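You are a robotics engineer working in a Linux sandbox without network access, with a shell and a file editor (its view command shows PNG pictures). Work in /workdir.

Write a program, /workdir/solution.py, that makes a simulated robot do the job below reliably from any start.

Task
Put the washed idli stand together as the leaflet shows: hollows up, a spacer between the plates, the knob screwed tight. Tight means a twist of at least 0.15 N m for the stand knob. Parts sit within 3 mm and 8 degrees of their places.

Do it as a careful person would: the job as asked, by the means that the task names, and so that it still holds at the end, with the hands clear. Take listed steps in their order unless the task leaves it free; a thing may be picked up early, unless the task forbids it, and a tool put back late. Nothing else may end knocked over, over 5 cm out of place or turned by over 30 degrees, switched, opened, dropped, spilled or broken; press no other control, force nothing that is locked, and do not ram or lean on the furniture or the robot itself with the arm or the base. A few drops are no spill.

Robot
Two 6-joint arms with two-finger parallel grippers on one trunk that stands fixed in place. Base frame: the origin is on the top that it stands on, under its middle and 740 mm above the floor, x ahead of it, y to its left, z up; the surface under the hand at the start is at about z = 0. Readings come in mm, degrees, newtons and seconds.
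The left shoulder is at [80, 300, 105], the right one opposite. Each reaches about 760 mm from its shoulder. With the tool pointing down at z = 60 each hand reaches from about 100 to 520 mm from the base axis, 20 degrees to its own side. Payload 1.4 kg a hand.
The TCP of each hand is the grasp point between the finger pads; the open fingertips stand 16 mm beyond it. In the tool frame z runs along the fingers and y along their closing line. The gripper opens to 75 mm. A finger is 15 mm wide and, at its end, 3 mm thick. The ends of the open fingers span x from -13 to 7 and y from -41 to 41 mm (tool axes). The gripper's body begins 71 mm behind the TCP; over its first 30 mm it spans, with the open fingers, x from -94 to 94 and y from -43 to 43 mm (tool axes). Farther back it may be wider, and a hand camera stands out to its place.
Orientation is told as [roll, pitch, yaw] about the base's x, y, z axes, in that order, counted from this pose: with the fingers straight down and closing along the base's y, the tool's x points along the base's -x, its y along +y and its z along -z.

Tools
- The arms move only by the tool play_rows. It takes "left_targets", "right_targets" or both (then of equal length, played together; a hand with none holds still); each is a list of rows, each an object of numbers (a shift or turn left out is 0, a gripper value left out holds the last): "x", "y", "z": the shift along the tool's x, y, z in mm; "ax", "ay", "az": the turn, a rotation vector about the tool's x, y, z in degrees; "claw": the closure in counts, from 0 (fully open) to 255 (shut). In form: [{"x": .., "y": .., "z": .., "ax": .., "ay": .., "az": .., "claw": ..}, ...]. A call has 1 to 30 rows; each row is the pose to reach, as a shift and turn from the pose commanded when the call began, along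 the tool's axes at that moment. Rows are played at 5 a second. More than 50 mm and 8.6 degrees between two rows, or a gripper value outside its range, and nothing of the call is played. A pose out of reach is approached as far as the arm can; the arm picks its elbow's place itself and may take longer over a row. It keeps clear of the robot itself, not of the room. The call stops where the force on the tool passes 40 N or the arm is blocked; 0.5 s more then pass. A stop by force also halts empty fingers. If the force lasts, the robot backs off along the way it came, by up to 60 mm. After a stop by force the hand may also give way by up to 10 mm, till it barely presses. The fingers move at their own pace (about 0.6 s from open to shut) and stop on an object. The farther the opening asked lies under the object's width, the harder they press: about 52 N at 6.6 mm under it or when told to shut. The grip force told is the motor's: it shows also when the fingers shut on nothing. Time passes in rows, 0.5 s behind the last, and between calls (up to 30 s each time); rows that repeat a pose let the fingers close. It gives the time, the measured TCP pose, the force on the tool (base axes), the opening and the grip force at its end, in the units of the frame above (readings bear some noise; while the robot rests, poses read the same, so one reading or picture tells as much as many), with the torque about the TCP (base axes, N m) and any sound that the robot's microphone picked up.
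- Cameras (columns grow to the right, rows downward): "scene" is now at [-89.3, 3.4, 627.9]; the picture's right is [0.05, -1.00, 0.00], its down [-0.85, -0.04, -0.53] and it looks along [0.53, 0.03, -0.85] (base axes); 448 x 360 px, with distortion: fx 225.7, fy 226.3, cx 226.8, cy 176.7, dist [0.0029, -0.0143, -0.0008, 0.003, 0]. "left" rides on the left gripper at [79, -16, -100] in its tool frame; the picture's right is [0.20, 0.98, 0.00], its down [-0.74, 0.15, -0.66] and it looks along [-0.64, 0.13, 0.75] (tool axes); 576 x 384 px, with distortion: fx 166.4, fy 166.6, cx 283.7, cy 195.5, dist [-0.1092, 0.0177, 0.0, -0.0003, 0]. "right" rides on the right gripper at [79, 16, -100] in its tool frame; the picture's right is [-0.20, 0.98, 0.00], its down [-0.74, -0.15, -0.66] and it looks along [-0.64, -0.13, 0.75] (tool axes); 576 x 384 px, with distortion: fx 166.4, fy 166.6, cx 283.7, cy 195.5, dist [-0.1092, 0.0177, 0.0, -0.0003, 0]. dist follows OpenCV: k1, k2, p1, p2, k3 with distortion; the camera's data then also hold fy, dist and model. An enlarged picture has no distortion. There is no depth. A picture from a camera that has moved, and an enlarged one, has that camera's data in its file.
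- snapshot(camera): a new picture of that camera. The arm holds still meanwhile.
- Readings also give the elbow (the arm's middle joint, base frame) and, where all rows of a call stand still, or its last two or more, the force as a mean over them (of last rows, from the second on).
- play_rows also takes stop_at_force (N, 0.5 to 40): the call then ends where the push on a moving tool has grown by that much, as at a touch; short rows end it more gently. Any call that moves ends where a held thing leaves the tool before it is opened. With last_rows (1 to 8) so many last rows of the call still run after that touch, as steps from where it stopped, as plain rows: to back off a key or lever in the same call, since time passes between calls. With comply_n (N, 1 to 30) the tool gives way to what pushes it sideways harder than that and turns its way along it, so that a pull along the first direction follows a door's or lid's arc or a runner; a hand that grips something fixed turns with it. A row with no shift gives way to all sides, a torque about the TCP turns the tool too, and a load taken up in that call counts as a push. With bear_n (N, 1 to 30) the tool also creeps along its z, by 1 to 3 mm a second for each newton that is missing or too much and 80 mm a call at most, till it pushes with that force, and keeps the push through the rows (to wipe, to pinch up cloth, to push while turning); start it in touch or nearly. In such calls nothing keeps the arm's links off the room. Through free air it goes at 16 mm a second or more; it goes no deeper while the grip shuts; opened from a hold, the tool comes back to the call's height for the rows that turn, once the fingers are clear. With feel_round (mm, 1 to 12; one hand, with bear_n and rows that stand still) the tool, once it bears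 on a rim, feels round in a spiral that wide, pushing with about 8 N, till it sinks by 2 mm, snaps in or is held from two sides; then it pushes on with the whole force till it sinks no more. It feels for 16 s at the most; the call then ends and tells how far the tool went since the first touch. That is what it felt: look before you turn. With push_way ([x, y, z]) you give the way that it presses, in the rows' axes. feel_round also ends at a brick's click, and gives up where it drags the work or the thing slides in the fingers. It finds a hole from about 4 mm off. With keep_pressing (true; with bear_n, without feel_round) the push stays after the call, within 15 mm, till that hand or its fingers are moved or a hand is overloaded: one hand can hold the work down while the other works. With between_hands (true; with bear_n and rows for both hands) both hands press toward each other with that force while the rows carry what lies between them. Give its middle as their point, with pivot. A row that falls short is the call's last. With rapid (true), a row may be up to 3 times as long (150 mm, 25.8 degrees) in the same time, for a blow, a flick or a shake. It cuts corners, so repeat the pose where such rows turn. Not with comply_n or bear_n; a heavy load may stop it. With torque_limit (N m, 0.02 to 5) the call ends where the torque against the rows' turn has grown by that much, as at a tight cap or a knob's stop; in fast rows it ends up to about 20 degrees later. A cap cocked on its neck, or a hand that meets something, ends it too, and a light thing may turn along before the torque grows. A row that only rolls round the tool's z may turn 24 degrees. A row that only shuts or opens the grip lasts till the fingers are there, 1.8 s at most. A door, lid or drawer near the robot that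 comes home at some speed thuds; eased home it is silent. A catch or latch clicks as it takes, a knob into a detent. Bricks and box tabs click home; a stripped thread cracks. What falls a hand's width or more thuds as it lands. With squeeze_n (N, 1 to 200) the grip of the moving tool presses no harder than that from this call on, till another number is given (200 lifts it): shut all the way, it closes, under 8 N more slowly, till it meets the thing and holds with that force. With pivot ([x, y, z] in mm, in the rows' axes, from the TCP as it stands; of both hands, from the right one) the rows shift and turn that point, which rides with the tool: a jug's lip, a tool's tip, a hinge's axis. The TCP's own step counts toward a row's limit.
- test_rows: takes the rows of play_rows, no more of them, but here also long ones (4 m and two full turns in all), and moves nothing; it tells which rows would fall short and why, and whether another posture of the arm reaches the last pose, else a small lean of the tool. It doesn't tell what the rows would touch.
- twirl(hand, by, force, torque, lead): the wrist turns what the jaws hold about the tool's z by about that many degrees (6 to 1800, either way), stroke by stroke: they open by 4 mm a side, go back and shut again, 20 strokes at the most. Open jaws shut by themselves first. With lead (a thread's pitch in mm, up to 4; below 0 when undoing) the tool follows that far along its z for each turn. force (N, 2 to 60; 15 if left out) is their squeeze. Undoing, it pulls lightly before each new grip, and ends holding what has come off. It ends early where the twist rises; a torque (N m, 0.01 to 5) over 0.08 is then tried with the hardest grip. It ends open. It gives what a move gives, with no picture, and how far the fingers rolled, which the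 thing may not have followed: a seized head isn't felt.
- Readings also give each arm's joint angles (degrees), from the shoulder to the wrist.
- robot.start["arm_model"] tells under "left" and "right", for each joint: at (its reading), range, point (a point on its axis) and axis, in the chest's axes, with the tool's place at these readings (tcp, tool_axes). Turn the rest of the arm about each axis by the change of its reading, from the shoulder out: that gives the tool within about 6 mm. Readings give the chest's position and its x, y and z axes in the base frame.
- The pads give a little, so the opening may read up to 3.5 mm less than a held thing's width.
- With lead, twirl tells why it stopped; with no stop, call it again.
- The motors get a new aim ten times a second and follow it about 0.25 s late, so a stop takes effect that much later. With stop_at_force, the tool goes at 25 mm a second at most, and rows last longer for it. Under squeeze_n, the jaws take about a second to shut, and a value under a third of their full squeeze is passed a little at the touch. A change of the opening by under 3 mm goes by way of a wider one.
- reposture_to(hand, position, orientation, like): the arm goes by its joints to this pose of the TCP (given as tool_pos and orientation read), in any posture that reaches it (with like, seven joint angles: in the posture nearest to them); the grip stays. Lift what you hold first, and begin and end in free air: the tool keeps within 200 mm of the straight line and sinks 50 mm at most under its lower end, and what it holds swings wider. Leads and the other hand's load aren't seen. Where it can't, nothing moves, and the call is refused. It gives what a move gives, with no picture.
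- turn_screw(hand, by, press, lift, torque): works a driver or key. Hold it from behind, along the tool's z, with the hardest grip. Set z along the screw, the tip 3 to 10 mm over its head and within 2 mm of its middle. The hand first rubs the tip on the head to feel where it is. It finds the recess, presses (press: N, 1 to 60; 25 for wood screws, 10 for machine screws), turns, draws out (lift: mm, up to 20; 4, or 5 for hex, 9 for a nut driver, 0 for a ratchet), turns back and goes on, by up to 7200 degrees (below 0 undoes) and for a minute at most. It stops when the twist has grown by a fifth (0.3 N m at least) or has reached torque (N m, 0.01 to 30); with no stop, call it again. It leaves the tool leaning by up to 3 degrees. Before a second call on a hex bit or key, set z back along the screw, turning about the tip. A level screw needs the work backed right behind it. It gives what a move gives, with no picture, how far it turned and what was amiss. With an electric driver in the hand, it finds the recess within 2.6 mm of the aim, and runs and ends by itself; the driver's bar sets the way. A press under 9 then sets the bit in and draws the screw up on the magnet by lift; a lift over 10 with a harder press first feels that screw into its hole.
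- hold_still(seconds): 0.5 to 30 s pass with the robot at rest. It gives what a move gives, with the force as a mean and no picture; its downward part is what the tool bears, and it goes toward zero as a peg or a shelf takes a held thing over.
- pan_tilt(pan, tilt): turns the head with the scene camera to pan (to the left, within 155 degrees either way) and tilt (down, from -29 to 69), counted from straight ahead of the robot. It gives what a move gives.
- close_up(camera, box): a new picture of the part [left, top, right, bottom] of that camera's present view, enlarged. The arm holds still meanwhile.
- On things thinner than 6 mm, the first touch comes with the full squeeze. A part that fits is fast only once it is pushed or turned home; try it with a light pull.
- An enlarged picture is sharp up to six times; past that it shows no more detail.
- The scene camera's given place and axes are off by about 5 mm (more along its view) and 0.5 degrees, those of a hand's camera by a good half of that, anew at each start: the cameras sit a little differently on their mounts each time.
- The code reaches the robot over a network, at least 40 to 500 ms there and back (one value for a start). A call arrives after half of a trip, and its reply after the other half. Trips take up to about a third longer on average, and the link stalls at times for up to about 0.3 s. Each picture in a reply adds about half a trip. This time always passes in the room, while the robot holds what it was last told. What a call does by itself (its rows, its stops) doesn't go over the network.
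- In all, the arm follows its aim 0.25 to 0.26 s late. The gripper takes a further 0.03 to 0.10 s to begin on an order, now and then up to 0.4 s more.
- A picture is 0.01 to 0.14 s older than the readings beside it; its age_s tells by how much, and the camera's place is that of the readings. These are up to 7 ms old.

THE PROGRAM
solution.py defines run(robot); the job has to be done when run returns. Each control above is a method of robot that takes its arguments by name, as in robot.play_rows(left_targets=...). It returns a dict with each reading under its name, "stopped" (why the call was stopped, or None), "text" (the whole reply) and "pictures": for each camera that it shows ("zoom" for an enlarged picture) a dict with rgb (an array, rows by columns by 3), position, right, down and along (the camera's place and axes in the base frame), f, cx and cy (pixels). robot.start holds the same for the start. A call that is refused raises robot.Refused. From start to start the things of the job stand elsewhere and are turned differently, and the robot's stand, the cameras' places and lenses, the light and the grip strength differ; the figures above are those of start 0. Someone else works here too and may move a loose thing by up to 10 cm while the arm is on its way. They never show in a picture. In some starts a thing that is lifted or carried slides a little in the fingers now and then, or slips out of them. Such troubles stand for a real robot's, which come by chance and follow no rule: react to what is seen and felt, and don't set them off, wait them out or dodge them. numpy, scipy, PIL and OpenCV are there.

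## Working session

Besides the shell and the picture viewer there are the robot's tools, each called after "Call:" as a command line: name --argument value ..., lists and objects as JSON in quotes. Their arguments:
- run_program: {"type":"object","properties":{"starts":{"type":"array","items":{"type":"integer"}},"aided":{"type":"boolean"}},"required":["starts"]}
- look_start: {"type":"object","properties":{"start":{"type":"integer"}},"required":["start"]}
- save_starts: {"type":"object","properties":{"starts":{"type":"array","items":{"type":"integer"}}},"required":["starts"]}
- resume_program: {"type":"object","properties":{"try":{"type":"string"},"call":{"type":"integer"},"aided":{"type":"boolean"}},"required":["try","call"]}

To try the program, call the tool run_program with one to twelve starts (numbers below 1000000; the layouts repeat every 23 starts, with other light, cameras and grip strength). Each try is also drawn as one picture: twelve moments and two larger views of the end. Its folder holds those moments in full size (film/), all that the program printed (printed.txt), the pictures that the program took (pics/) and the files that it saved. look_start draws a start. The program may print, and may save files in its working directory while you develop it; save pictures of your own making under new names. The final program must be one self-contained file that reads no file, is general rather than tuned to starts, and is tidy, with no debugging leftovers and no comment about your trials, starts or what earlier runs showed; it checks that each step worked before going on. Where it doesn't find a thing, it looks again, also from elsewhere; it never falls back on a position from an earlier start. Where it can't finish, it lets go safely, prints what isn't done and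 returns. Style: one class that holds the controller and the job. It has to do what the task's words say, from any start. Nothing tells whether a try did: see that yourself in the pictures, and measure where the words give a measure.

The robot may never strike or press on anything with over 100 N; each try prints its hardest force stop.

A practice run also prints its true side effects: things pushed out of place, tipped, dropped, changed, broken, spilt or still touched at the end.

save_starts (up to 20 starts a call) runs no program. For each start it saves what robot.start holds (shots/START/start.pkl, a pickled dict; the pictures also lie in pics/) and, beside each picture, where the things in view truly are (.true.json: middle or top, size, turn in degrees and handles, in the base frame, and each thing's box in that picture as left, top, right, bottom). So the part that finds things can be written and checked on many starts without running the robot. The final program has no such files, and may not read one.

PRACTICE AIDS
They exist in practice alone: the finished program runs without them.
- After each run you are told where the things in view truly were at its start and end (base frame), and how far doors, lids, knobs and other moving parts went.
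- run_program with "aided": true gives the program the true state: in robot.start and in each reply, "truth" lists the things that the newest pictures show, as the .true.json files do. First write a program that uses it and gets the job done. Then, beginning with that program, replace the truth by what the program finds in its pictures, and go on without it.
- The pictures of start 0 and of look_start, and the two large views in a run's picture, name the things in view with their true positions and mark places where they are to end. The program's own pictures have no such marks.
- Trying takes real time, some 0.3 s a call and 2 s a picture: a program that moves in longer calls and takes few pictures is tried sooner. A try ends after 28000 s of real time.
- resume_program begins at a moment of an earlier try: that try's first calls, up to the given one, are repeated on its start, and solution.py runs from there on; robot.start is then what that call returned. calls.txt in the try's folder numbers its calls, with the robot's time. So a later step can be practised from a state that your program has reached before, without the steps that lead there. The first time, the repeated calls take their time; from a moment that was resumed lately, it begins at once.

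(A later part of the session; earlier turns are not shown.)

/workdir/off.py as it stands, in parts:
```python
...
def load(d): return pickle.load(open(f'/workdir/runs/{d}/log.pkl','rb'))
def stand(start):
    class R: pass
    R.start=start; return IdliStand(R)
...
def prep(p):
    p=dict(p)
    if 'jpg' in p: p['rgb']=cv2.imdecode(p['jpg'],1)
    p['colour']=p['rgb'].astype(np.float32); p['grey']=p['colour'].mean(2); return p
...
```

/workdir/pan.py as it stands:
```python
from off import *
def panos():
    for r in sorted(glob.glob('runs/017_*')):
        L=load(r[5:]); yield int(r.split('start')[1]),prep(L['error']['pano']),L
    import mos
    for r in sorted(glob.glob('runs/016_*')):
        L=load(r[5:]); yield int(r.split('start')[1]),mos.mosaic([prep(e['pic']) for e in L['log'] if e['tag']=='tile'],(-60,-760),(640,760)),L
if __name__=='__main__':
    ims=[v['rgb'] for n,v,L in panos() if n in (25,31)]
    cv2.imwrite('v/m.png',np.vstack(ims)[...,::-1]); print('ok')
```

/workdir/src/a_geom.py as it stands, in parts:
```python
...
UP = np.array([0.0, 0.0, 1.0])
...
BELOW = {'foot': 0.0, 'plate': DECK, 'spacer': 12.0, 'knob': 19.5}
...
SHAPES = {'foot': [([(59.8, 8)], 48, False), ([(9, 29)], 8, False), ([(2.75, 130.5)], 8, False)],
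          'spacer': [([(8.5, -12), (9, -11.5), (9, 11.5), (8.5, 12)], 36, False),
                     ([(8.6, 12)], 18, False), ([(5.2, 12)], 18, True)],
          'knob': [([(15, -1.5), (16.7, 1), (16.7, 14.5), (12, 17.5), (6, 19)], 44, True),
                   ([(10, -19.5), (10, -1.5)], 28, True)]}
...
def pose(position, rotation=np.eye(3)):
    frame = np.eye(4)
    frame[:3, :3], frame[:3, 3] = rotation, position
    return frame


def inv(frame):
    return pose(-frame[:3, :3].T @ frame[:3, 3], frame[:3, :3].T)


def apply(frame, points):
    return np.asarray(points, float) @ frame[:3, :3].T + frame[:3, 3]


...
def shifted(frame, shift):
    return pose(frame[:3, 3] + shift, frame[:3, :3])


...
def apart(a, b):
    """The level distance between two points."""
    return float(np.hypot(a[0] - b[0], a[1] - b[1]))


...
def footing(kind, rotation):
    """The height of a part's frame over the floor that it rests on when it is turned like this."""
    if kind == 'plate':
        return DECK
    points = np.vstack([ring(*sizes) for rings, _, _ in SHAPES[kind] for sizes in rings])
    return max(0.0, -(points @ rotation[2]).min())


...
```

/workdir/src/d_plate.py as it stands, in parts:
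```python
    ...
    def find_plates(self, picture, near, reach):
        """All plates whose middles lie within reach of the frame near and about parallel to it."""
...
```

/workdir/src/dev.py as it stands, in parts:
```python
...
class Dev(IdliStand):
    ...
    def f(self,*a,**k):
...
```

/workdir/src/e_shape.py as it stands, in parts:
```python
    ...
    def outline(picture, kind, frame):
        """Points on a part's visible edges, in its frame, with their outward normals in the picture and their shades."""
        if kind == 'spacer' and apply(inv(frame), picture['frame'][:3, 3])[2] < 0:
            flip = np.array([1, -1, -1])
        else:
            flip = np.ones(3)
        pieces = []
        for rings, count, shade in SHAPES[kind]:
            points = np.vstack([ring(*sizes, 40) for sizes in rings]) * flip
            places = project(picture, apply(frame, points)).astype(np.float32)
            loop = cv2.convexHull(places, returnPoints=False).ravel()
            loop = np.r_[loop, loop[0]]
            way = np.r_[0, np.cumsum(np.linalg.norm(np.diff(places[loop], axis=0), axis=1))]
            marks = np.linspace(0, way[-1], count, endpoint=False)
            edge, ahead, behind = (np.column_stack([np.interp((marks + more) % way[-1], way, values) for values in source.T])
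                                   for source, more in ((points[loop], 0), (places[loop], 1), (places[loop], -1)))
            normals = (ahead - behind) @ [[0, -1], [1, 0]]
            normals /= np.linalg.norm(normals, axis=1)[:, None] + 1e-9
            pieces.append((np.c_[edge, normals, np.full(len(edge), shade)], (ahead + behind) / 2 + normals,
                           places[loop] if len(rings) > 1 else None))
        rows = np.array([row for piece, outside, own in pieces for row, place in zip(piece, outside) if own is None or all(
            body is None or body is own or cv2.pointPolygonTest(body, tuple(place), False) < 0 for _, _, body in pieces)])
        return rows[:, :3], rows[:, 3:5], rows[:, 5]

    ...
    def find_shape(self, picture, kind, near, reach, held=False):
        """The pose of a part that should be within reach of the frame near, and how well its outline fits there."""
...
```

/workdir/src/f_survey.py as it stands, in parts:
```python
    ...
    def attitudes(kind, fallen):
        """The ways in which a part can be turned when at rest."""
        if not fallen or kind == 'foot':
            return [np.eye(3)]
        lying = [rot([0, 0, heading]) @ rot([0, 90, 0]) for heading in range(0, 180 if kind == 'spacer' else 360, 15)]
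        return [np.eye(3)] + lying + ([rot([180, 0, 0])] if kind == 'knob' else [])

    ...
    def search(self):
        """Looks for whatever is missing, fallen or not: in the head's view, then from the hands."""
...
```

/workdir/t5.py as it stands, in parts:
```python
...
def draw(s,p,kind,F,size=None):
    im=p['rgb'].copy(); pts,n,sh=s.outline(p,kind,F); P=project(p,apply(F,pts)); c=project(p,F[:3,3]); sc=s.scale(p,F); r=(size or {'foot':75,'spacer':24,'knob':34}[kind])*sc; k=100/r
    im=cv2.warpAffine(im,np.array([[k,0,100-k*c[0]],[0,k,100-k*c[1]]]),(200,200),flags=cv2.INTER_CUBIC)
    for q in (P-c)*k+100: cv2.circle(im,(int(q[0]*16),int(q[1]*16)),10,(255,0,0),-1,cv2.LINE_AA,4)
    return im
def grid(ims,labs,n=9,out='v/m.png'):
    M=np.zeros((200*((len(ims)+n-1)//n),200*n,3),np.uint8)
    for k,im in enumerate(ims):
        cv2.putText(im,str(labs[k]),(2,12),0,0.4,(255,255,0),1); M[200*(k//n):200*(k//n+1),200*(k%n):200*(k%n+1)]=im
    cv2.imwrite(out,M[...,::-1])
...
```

```bash
cd /workdir && head -c 900 runs/019_start8/printed.txt; echo; sed -e 's/hand would fall short: //; s/; no clear posture.*//; s/ and 0.0 degrees//' runs/019_start8/printed.txt | cut -c1-170 | tail -n +2
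```

```text
{'stopped': None, 'text': 'every row is in reach', 'every row is in reach': ''}
left (58, 82) 22 -60 [ 84.9 -13.3 137.8  46.   70.1 -64. ] -9 every row is in reach
left (58, 82) 22 -30 [ 87.1 -18.2 142.   37.6  78.1 -31.4] 1 every row is in reach
left (58, 82) 22 0 [ 90.5 -20.1 143.5  34.5  90.    0. ] -15 left hand would fall short: row 15, 16 (row 15: the arm would meet the robot's body; short by 14.0 mm and 0.0 degrees; no clear posture reaches the last pose from here; it does with the tool turned by [0.0, 14.0, -6.0] degrees about the base axes)
left (58, 82) 22 30 [ 93.9 -18.2 142.   37.6 101.9  31.4] -12 left hand would fall short: row 16 (row 16: the arm would meet the robot's body; short by 12.0 mm and 0.0 degrees; no clear posture reaches the last pose from here; it does with the tool turned by [-7.0, 12.0, -6.0] degrees about the base axes)
left (58, 82) 22 60 [ 96.2 -13.3 137.
left (58, 82) 22 -60 [ 84.9 -13.3 137.8  46.   70.1 -64. ] -9 every row is in reach
left (58, 82) 22 -30 [ 87.1 -18.2 142.   37.6  78.1 -31.4] 1 every row is in reach
left (58, 82) 22 0 [ 90.5 -20.1 143.5  34.5  90.    0. ] -15 left row 15, 16 (row 15: the arm would meet the robot's body; short by 14.0 mm
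left (58, 82) 22 30 [ 93.9 -18.2 142.   37.6 101.9  31.4] -12 left row 16 (row 16: the arm would meet the robot's body; short by 12.0 mm
left (58, 82) 22 60 [ 96.2 -13.3 137.8  46.  110.   64. ] -25 left row 16 (row 16: the arm would meet the robot's body; short by 19.0 mm
left (58, 82) 38 -60 [ 71.6 -15.3 142.6  44.2  52.8 -76. ] 8 every row is in reach
left (58, 82) 38 -30 [ 77.5 -30.9 153.5  27.7  65.2 -36.3] 8 left row 16 (row 16: the arm would meet the robot's body; short by 3.0 mm
left (58, 82) 38 0 [ 90.5 -37.9 157.5  22.3  90.   -0. ] 7 left row 16 (row 16: the arm would meet the robot's body; short by 14.0 mm
left (58, 82) 38 30 [103.6 -30.9 153.5  27.7 114.8  36.3] 6 every row is in reach
left (58, 82) 38 60 [109.5 -15.3 142.6  44.2 127.2  76. ] -7 left row 15, 16 (row 15: the arm would meet the robot's body; short by 5.0 mm
left (96, 53) 22 -60 [ 76.8  -5.9 131.9  44.3  70.2 -63.2] 8 every row is in reach
left (96, 53) 22 -30 [ 78.8 -10.4 136.4  35.3  78.3 -31. ] -6 every row is in reach
left (96, 53) 22 0 [ 81.7 -12.  138.   32.1  90.    0. ] 8 every row is in reach
left (96, 53) 22 30 [ 84.7 -10.4 136.3  35.3 101.8  31. ] 2 every row is in reach
left (96, 53) 22 60 [ 86.6  -5.9 131.9  44.3 109.8  63.2] -10 every row is in reach
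left (96, 53) 38 -60 [ 65.5  -8.5 137.5  40.5  53.3 -72.8] 8 every row is in reach
left (96, 53) 38 -30 [ 70.8 -21.9 149.1  22.2  66.2 -34.3] 8 every row is in reach
left (96, 53) 38 0 [ 81.7 -27.4 153.3  16.1  90.    0. ] 8 left row 16 (row 16: the arm would meet the robot's body; short by 12.0 mm
left (96, 53) 38 30 [ 92.6 -21.9 149.1  22.2 113.8  34.3] 1 every row is in reach
left (96, 53) 38 60 [ 98.   -8.5 137.5  40.5 126.7  72.8] -42 left row 16 (row 16: the arm would meet the robot's body; short by 25.0 mm
right (96, 53) 22 -60 [ 87.6  16.2 107.6  45.9 109.6  61.6] -38 right row 11, 12, 13, 14, 15, 16 (row 11: the arm would meet the robot's body; short by 13.0 mm and 2.0 de
right (96, 53) 22 -30 [ 86.2  12.3 113.2  35.6 101.5  30.1] -31 right row 16 (row 16: the arm would meet the robot's body; short by 20.0 mm
right (96, 53) 22 0 [ 84.2  11.  115.2  31.8  90.   -0. ] 1 every row is in reach
right (96, 53) 22 30 [ 82.2  12.3 113.2  35.6  78.5 -30.1] 8 every row is in reach
right (96, 53) 22 60 [ 80.8  16.1 107.7  45.9  70.4 -61.6] 8 every row is in reach
right (96, 53) 38 -60 [ 95.3  12.5 115.8  37.4 125.6  66.5] -58 right row 11, 12, 13, 14, 15, 16 (row 11: the arm would meet the robot's body; short by 40.0 mm and 5.0 de
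right (96, 53) 38 -30 [ 91.2   2.9 129.2  15.9 111.8  30.7] -30 right row 15, 16 (row 15: the arm would meet the robot's body; short by 21.0 mm
right (96, 53) 38 0 [ 84.2  -0.5 133.9   8.6  90.   -0. ] 3 right row 16 (row 16: the arm would meet the robot's body; short by 3.0 mm
right (96, 53) 38 30 [ 77.2   2.9 129.2  15.9  68.2 -30.7] 8 every row is in reach
right (96, 53) 38 60 [ 73.1  12.5 115.9  37.4  54.4 -66.5] 8 every row is in reach
left (38, 154) 22 -60 [ 90.1 -31.8 148.6  54.8  69.6 -67. ] 8 left row 16 (row 16: the arm would meet the robot's body; short by 26.0 mm
left (38, 154) 22 -30 [ 93.3 -38.4 151.8  48.3  77.5 -33.3] -24 left row 14, 15, 16 (row 14: the arm would meet the robot's body; short by 4.0 mm
left (38, 154) 22 0 [ 98.6 -40.9 153.   45.9  90.   -0. ] -45 left row 13, 14, 15, 16 (row 13: the arm would meet the robot's body; short by 12.0 mm
left (38, 154) 22 30 [103.9 -38.4 151.8  48.3 102.5  33.2] 7 left row 16 (row 16: the arm would meet the robot's body; short by 5.0 mm
left (38, 154) 22 60 [107.1 -31.8 148.6  54.8 110.4  67. ] 8 left row 15, 16 (row 15: the arm would meet the robot's body; short by 12.0 mm
left (38, 154) 38 -60 [ 69.4 -30.6 151.   59.   52.  -89. ] 8 left row 11, 12, 13, 14, 15, 16 (row 11: the arm would meet the robot's body; short by 47.0 mm and 14.0 degr
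left (38, 154) 38 -30 [ 75.7 -53.  159.3  48.5  60.6 -46.2] -26 left row 13, 14, 15, 16 (row 13: the arm would meet the robot's body; short by 11.0 mm
left (38, 154) 38 0 [ 98.6 -65.5 162.5  45.1  90.   -0. ] -59 left row 12, 13, 14, 15, 16 (row 12: the arm would meet the robot's body; short by 23.0 mm
left (38, 154) 38 30 [121.5 -53.  159.3  48.5 119.4  46.1] 6 left row 16 (row 16: the arm would meet the robot's body; short by 21.0 mm
left (38, 154) 38 60 [127.8 -30.6 151.   59.  128.   89. ] 8 left row 11, 12, 13, 14, 15, 16 (row 11: the arm would meet the robot's body; short by 32.0 mm and 6.0 degree
right (128, -427) 22 -60 [-53.2 -32.8 149.   55.5 110.4  67.2] 8 right row 16 (row 16: the arm would meet the robot's body; short by 11.0 mm
right (128, -427) 22 -30 [-56.5 -39.5 152.2  49.1 102.5  33.4] 5 right row 16 (row 16: the arm would meet the robot's body; short by 3.0 mm
right (128, -427) 22 0 [-61.9 -42.2 153.4  46.8  90.   -0. ] -48 right row 13, 14, 15, 16 (row 13: the arm would meet the robot's body; short by 14.0 mm
right (128, -427) 22 30 [-67.3 -39.5 152.2  49.1  77.5 -33.4] -27 right row 14, 15, 16 (row 14: the arm would meet the robot's body; short by 9.0 mm
right (128, -427) 22 60 [-70.6 -32.9 149.   55.5  69.6 -67.2] 8 every row is in reach
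right (128, -427) 38 -60 [-31.9 -31.4 151.3  60.  128.   90. ] 8 right row 11, 12, 13, 14, 15, 16 (row 11: the arm would meet the robot's body; short by 7.0 mm and 2.0 de
right (128, -427) 38 -30 [-38.1 -54.1 159.4  50.  119.8  47.1] 4 right row 16 (row 16: the arm would meet the robot's body; short by 17.0 mm
right (128, -427) 38 0 [-61.9 -67.1 162.5  46.5  90.   -0. ] -61 right row 12, 13, 14, 15, 16 (row 12: the arm would meet the robot's body; short by 24.0 mm
right (128, -427) 38 30 [-85.7 -54.1 159.4  50.   60.2 -47.1] -28 right row 13, 14, 15, 16 (row 13: the arm would meet the robot's body; short by 14.0 mm
right (128, -427) 38 60 [-91.9 -31.4 151.4  60.   52.  -90. ] 8 right row 11, 12, 13, 14, 15, 16 (row 11: the arm would meet the robot's body; short by 10.0 mm and 2.0 de
left (150, 150) 22 -60 [ 52.  -24.2 144.9  50.4  69.8 -65.5] 8 every row is in reach
left (150, 150) 22 -30 [ 54.7 -30.1 148.5  43.1  77.8 -32.4] -3 left row 16 (row 16: the arm would meet the robot's body; short by 11.0 mm
left (150, 150) 22 0 [ 59.1 -32.3 149.9  40.5  90.   -0. ] -20 left row 14, 15, 16 (row 14: the arm would meet the robot's body; short by 10.0 mm
left (150, 150) 22 30 [ 63.4 -30.1 148.5  43.1 102.2  32.4] 8 every row is in reach
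left (150, 150) 22 60 [ 66.2 -24.2 144.9  50.4 110.2  65.5] 8 every row is in reach
left (150, 150) 38 -60 [ 34.9 -24.9 148.3  52.1  52.2 -82.6] 8 every row is in reach
left (150, 150) 38 -30 [ 41.3 -44.5 157.8  39.   62.9 -40.9] -9 left row 14, 15, 16 (row 14: the arm would meet the robot's body; short by 7.0 mm; another posture of the 
left (150, 150) 38 0 [ 59.1 -54.3 161.4  34.9  90.   -0. ] -35 left row 12, 13, 14, 15, 16 (row 12: the arm would meet the robot's body; short by 13.0 mm
left (150, 150) 38 30 [ 76.8 -44.5 157.8  39.  117.1  40.9] 8 left row 16 (row 16: the arm would meet the robot's body; short by 14.0 mm
left (150, 150) 38 60 [ 83.3 -24.9 148.3  52.1 127.8  82.6] 8 every row is in reach
right (90, 0) 22 -60 [ 88.3   5.2 120.8  43.9 109.7  62.3] -28 right row 12, 13, 14, 15, 16 (row 12: the arm would meet the robot's body; short by 14.0 mm
right (90, 0) 22 -30 [ 86.7   1.2 125.8  34.2 101.6  30.5] -9 right row 16 (row 16: the arm would meet the robot's body; short by 21.0 mm
right (90, 0) 22 0 [ 84.3  -0.2 127.6  30.6  90.   -0. ] 2 right row 15, 16 (row 15: the arm would meet the robot's body; short by 15.0 mm
right (90, 0) 22 30 [ 81.9   1.2 125.8  34.1  78.4 -30.5] -5 right row 15, 16 (row 15: the arm would meet the robot's body; short by 11.0 mm
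right (90, 0) 22 60 [ 80.3   5.2 120.8  43.9  70.3 -62.3] -25 right row 16 (row 16: the arm would meet the robot's body; short by 24.0 mm
right (90, 0) 38 -60 [ 97.5   2.1 127.7  37.5 126.1  69.1] -69 right row 16 (row 16: the arm would meet the robot's body; short by 12.0 mm
right (90, 0) 38 -30 [ 92.9  -8.8 140.2  17.2 112.6  32.1] -37 right row 15, 16 (row 15: the arm would meet the robot's body; short by 23.0 mm
right (90, 0) 38 0 [ 84.3 -12.9 144.6  10.3  90.   -0. ] 3 right row 15, 16 (row 15: the arm would meet the robot's body; short by 12.0 mm
right (90, 0) 38 30 [ 75.7  -8.8 140.2  17.2  67.4 -32.2] -4 right row 15, 16 (row 15: the arm would meet the robot's body; short by 8.0 mm
right (90, 0) 38 60 [ 71.1   2.1 127.7  37.5  53.9 -69.1] 3 every row is in reach
```

```bash
cd /workdir
awk '/ screw$/{f=1} f' runs/018_start48/notes.txt | cut -c1-150 | awk 'NR<12 || NR>36'; awk '/ screw$/{f=1} f' runs/018_start46/notes.txt | cut -c1-150 | awk 'NR>40 && NR<66'
```

```text
1433 3017s screw
1433 3017s plan_strokes
1433 3017s   = plan_strokes (left 22 -27.76 -133.16)
1436 3024s     knob play 8.8 turned 0.4 [155.4  16.8  -0.1] F [-0.6, 2.2, -1.5] T [-0.07, 0.0, 0.0] op 47.2
1440 3030s     knob play 9.1 turned 0.2 [155.9  16.6   0.4] F [1.5, -2.9, 1.7] T [0.08, -0.01, -0.07] op 47.2
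1443 3038s     knob play 9.1 turned 0.0 [156.6  16.8  -0.1] F [-0.4, -0.7, -0.5] T [0.01, -0.11, 0.06] op 32.6
1446 3044s     knob play 9.0 turned 0.1 [155.6  16.4   0.3] F [-0.1, 1.8, -1.1] T [-0.05, 0.0, 0.0] op 46.5
1450 3053s     knob play 9.0 turned 0.2 [155.6  16.4   0.1] F [-2.5, 3.0, 0.0] T [-0.1, 0.1, 0.09] op 32.5
1453 3059s     knob play 8.8 turned 0.1 [155.6  16.4   0.3] F [-0.1, 2.9, -2.7] T [-0.02, 0.0, -0.08] op 46.6
1457 3068s     knob play 8.8 turned 0.2 [155.7  16.3  -0.3] F [-1.2, 2.0, 1.0] T [0.01, 0.06, 0.06] op 32.8
1460 3074s     knob play 8.7 turned 0.2 [155.6  16.6   0.3] F [1.1, 1.4, -2.2] T [-0.02, 0.0, -0.04] op 46.8
1555 3272s     knob play 4.7 turned 0.1 [155.4  16.5   0.2] F [0.5, 1.8, -1.9] T [-0.03, 0.0, -0.06] op 47.3
1558 3280s     knob play 4.7 turned 0.0 [156.1  17.    0.2] F [-1.9, 2.4, -0.8] T [-0.22, -0.2, 0.08] op 32.4
1561 3286s     knob play 3.9 turned 0.1 [155.6  16.5   0.3] F [0.6, -0.3, 1.4] T [0.0, 0.0, -0.02] op 47.5
1566 3297s     knob play 3.9 turned 0.1 [156.5  16.6   0.1] F [-1.1, 0.8, -1.6] T [0.0, -0.01, 0.02] op 32.6
1569 3303s     knob play 2.6 turned 0.1 [155.5  16.4   0.1] F [1.0, 1.2, -1.8] T [0.02, -0.02, -0.01] op 46.7
1574 3314s     knob play 2.6 turned 0.1 [155.7  16.4   0. ] F [-1.1, 1.4, -0.7] T [-0.09, -0.17, 0.02] op 32.7
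1577 3320s     knob play 1.9 turned 0.0 [155.6  16.4   0.5] F [0.2, 1.7, -1.6] T [0.02, 0.02, 0.0] op 46.8
1580 3328s     knob play 1.9 turned 0.4 [155.9  16.2   0.1] F [-1.8, 2.5, 0.1] T [-0.06, -0.09, 0.06] op 32.6
1583 3334s     knob play 1.5 turned 0.1 [155.6  16.1   0.2] F [-1.0, 2.0, -0.3] T [-0.04, 0.04, -0.03] op 46.5
1586 3344s   STOP play_rows stopped in row 11 (left hand): the torque grew by the amount asked; the commanded pose is now the measured one
1587 3344s     knob play 1.5 turned 2.2 [155.5  15.7   0. ] F [-0.5, -1.1, 0.4] T [0.02, -0.13, -0.01] op 32.5
1587 3344s tighten left 22 -43.16 -99.16 15
1590 3349s     knob play 1.3 turned 0.0 [155.1  15.6   0.2] F [1.1, -1.5, 2.4] T [0.04, 0.04, -0.05] op 46.3
1594 3355s     knob play 1.3 turned 0.4 [155.2  16.9  -1.1] F [-0.9, 0.5, 14.0] T [-0.22, 0.05, 0.11] op 32.1
1596 3357s     knob play 1.3 turned 0.0 [155.6  17.   -1.1] F [-0.8, 0.5, 14.5] T [-0.11, 0.01, 0.1] op 32.1
1598 3359s     knob play 1.1 turned 0.1 [155.7  16.9  -1.1] F [-0.6, 0.2, 13.8] T [0.01, -0.03, 0.14] op 32.1
1600 3361s     knob play 1.1 turned 0.1 [155.7  17.3  -1. ] F [-0.9, -0.1, 13.6] T [-0.05, -0.01, 0.2] op 32.1
1602 3363s     knob play 1.1 turned 0.2 [155.4  17.2  -0.9] F [-0.5, -0.5, 14.3] T [-0.09, 0.15, 0.22] op 32.1
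1604 3365s     knob play 1.1 turned 0.1 [155.7  17.4  -1.1] F [-1.0, -1.1, 15.0] T [-0.03, -0.21, 0.46] op 32.1
1606 3368s   = tighten 0.48
586 828s     knob play 3.5 turned 2.4 [445.6  57.9  -0.6] F [-0.4, -0.2, 0.0] T [0.11, -0.01, -0.06] op 32.7
589 832s     knob play 3.4 turned 0.1 [444.6  56.7  -0.9] F [0.6, 0.4, -1.5] T [-0.04, -0.02, -0.04] op 46.5
594 838s   STOP play_rows stopped in row 3 (left hand): the torque grew by the amount asked; the commanded pose is now the measured one
595 838s     knob play 3.4 turned 0.6 [446.1  57.8  -0.9] F [-1.8, 2.6, -1.6] T [0.08, 0.0, -0.05] op 32.2
598 841s     knob play 3.2 turned 0.1 [446.   57.6  -1.2] F [-2.2, 1.4, -1.8] T [-0.03, 0.0, -0.01] op 47.2
601 845s   STOP play_rows stopped in row 2 (left hand): the torque grew by the amount asked; the commanded pose is now the measured one
602 845s     knob play 3.1 turned 3.4 [446.7  57.7  -1.1] F [-3.2, 3.5, 1.0] T [-0.02, 0.0, -0.07] op 32.7
605 848s     knob play 3.0 turned 0.1 [446.2  56.8  -1.2] F [3.3, -3.3, 2.2] T [0.08, 0.04, -0.04] op 46.8
609 853s   STOP play_rows stopped in row 3 (left hand): the torque grew by the amount asked; the commanded pose is now the measured one
610 853s     knob play 3.0 turned 5.7 [449.8  57.6  -1. ] F [-1.5, 1.8, 0.0] T [0.08, 0.11, -0.09] op 32.6
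613 855s     knob play 3.0 turned 0.0 [449.8  57.9  -1.1] F [-1.7, 2.2, -1.1] T [-0.03, -0.01, 0.01] op 46.8
616 860s   STOP play_rows stopped in row 3 (left hand): the torque grew by the amount asked; the commanded pose is now the measured one
617 860s     knob play 3.0 turned 15.5 [449.9  56.9  -1. ] F [-1.3, 1.6, -0.6] T [0.08, -0.06, -0.05] op 32.9
620 863s     knob play 2.9 turned 0.1 [449.7  56.4  -1.2] F [-1.3, 2.5, -2.3] T [-0.04, 0.0, -0.01] op 47.0
623 868s   STOP play_rows stopped in row 2 (left hand): the torque grew by the amount asked; the commanded pose is now the measured one
624 868s     knob play 2.9 turned 3.1 [450.2  55.2  -0.8] F [3.6, -3.5, 2.0] T [0.24, 0.18, -0.04] op 32.7
627 870s     knob play 2.8 turned 0.2 [449.5  54.3  -1.2] F [-3.3, 1.9, -2.6] T [-0.05, -0.02, -0.02] op 46.9
632 876s   STOP play_rows stopped in row 2 (left hand): the torque grew by the amount asked; the commanded pose is now the measured one
633 876s     knob play 2.8 turned 2.5 [451.8  54.2  -1.3] F [-1.8, 2.6, -4.0] T [0.04, 0.04, -0.1] op 32.2
636 879s     knob play 2.8 turned 0.1 [452.4  55.2  -1.3] F [-4.8, 4.2, -2.7] T [0.04, -0.04, 0.02] op 47.1
640 885s   STOP play_rows stopped in row 3 (left hand): the torque grew by the amount asked; the commanded pose is now the measured one
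641 885s     knob play 2.8 turned 14.8 [453.6  54.8  -1. ] F [-1.6, 2.3, -0.3] T [0.02, -0.02, -0.02] op 32.6
644 888s     knob play 3.0 turned 0.2 [452.8  53.4  -1.2] F [2.3, -0.8, 1.4] T [-0.03, 0.01, 0.01] op 46.7
648 893s   STOP play_rows stopped in row 3 (left hand): the torque grew by the amount asked; the commanded pose is now the measured one
649 893s     knob play 3.0 turned 8.6 [454.3  54.5  -0.9] F [-0.3, 1.2, 0.0] T [0.1, 0.03, -0.07] op 32.8
```

```bash
cd /workdir && cat > t24.py <<'E'
from off import *
from t5 import draw,grid
ims=[];labs=[]
for r in ('018_start46','018_start48'):
    L=load(r); s=stand(L['start'])
    E=[e for e in L['log'] if e['tag']=='screw']
    for i in np.linspace(0,min(len(E)-2,56),9).astype(int):
        e=E[i]; p=prep(e['pic']); nx=E[i+1]
        F=pose(nx['foot']+nx['stack'][-1][2,3]*UP)
        ims.append(draw(s,p,'knob',F,40)); labs.append('%d %.1f'%(e['n'],nx['stack'][-1][2,3]-32.7-81-19.5))
grid(ims,labs,6)
E
OMP_NUM_THREADS=1 python3 t24.py
```

```text
(no output)
```

View /workdir/v/m.png

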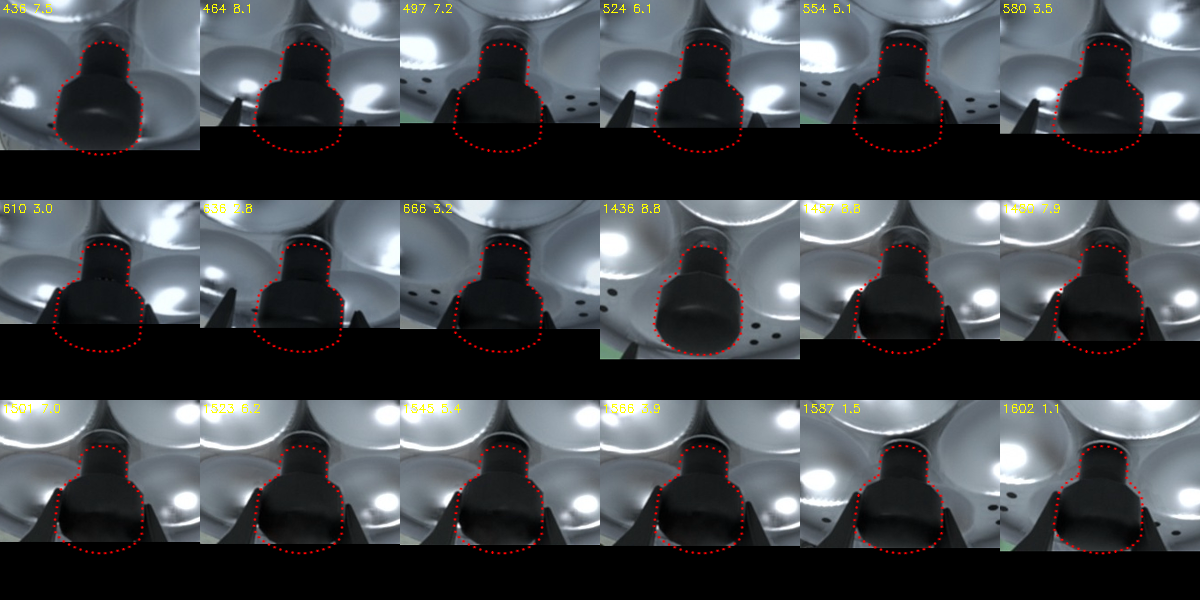

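```bash
cd /workdir && cp -r src src_old2 && python3 - <<'E'
import re
p='src/e_shape.py'; s=open(p).read()
s=s.replace('''        if kind == 'spacer' and apply(inv(frame), picture['frame'][:3, 3])[2] < 0:
            flip = np.array([1, -1, -1])
        else:
            flip = np.ones(3)
        pieces = []
        for rings, count, shade in SHAPES[kind]:
''','''        eye = apply(inv(frame), picture['frame'][:3, 3])
        flip = np.array([1, -1, -1]) if kind == 'spacer' and eye[2] < 0 else np.ones(3)
        face = (abs(eye[2]) - BELOW[kind]) / np.linalg.norm(eye)
        pieces = []
        for rings, count, shade in SHAPES[kind]:
            if kind == 'spacer' and len(rings) == 1:  # An end face shows less the more it is seen edge on.
                count = 2 * int(count / 2 * np.clip(3 * face - 0.4, 0, 1))
                if count < 4:
                    continue
''')
open(p,'w').write(s)
E
cat > t25.py <<'E'
from off import *
from t5 import draw,grid
import re
ims=[];labs=[]
TR={'018_start47':[],'018_start48':[(122,-424)],'018_start54':[(137,-485),(95,59)]}
for r in TR:
    L=load(r); s=stand(L['start']); N=open(f'runs/{r}/notes.txt').read().split('\n'); seen=[]
    for i,l in enumerate(N):
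        m=re.search(r'inspect spacer \[(.*)\]/(\d+)',l)
        if not m or '= peer' not in N[i+2]: continue
        P=np.array(m[1].split(),float); n=int(N[i+2].split()[0])+1
        true=any(apart(P,t)<20 for t in TR[r])
        if sum(apart(P,q)<15 for q in seen)>=(4 if true else 1): continue
        seen.append(P)
        e=[e for e in L['log'] if e['n']==n][0]; p=prep(e['pic'])
        fl=P-(9 if m[2]=='90' else 12)*UP
        fits=[s.find_shape(p,'spacer',pose(fl+footing('spacer',a)*UP,a),14) for a in s.attitudes('spacer',True)]
        F,q=max(fits,key=lambda f:f[1])
        ims.append((q,draw(s,p,'spacer',F,30),'%s %d %s %.2f'%(r[-2:],n,'T' if true else 'f',q)))
ims.sort(key=lambda e:-e[0]); print([e[2] for e in ims])
grid([e[1] for e in ims[:21]],[e[2] for e in ims[:21]],7)
E
time OMP_NUM_THREADS=1 python3 t25.py
```

```text
['54 94 T 0.96', '54 142 T 0.94', '54 390 T 0.94', '54 81 T 0.93', '54 360 T 0.92', '54 305 T 0.89', '48 76 T 0.87', '48 89 T 0.87', '48 385 T 0.79', '48 105 T 0.79', '48 156 f 0.64', '48 121 f 0.51', '48 125 f 0.49', '48 81 f 0.49', '48 123 f 0.48', '48 404 f 0.48', '48 1065 f 0.47', '48 158 f 0.44', '54 86 f 0.44', '48 147 f 0.42', '48 154 f 0.42', '48 132 f 0.39', '48 114 f 0.37', '47 337 f 0.36', '47 363 f 0.28', '47 330 f 0.24', '47 365 f 0.24', '48 79 f 0.23', '47 354 f 0.13', '48 145 f 0.10', '48 112 f 0.10', '47 356 f 0.07', '48 98 f 0.07', '54 83 f 0.03']
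real	0m22.543s
user	0m22.152s
sys	0m0.165s
```

```bash
cd /workdir && awk '/ screw$/{f=1} f' runs/018_start46/notes.txt | awk '/= plan_strokes/{print} /STOP/{print n/2" strokes until", $0; exit} /knob play/{n++}' | cut -c1-120; cat > t26.py <<'E'
from off import *
for r in ('018_start46','018_start48'):
    L=load(r); s=stand(L['start']); s.head_error=L['head_error']
    e=[e for e in L['log'] if e['tag']=='knob' and e['cam']=='scene' and e['near'][2,3]>100][0]; p=prep(e['pic'])
    pl=s.find_plates(p,e['stack'][-1],30); foot=pl[0][:3,3]-113.7*UP if pl else e['foot']; print(len(pl),foot,e['foot'])
    for z in (0,4,8,12):
        down=pose(foot+(113.7+19.5)*UP); seen,q=s.find_shape(p,'knob',shifted(down,z*UP),10)
        eye=p['frame'][:3,3]; ray=seen[:3,3]-eye; on=eye+ray*((foot-eye)[:2]@ray[:2])/(ray[:2]@ray[:2])
        print(r,z,'q%.2f'%q,on-down[:3,3])
E
OMP_NUM_THREADS=1 python3 t26.py
```

```text
433 536s   = plan_strokes (left 30 29.77 -94.23)
18 strokes until 585 828s   STOP play_rows stopped in row 10 (left hand): the torque grew by the amount asked; the comma
1 [443.91  58.95   0.61] [443.29  58.3   -0.32]
018_start46 0 q0.97 [-0.06  0.53  7.95]
018_start46 4 q0.99 [-0.06  0.55  7.69]
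018_start46 8 q0.99 [-0.06  0.58  7.55]
018_start46 12 q0.97 [-0.03  0.27  7.4 ]
1 [155.64  16.31  -0.24] [157.    15.67  -0.34]
018_start48 0 q0.87 [ 0.04 -0.83  8.96]
018_start48 4 q0.86 [ 0.04 -0.88  8.66]
018_start48 8 q0.80 [ 0.05 -0.94  8.27]
018_start48 12 q0.70 [ 0.05 -1.11  7.94]
```

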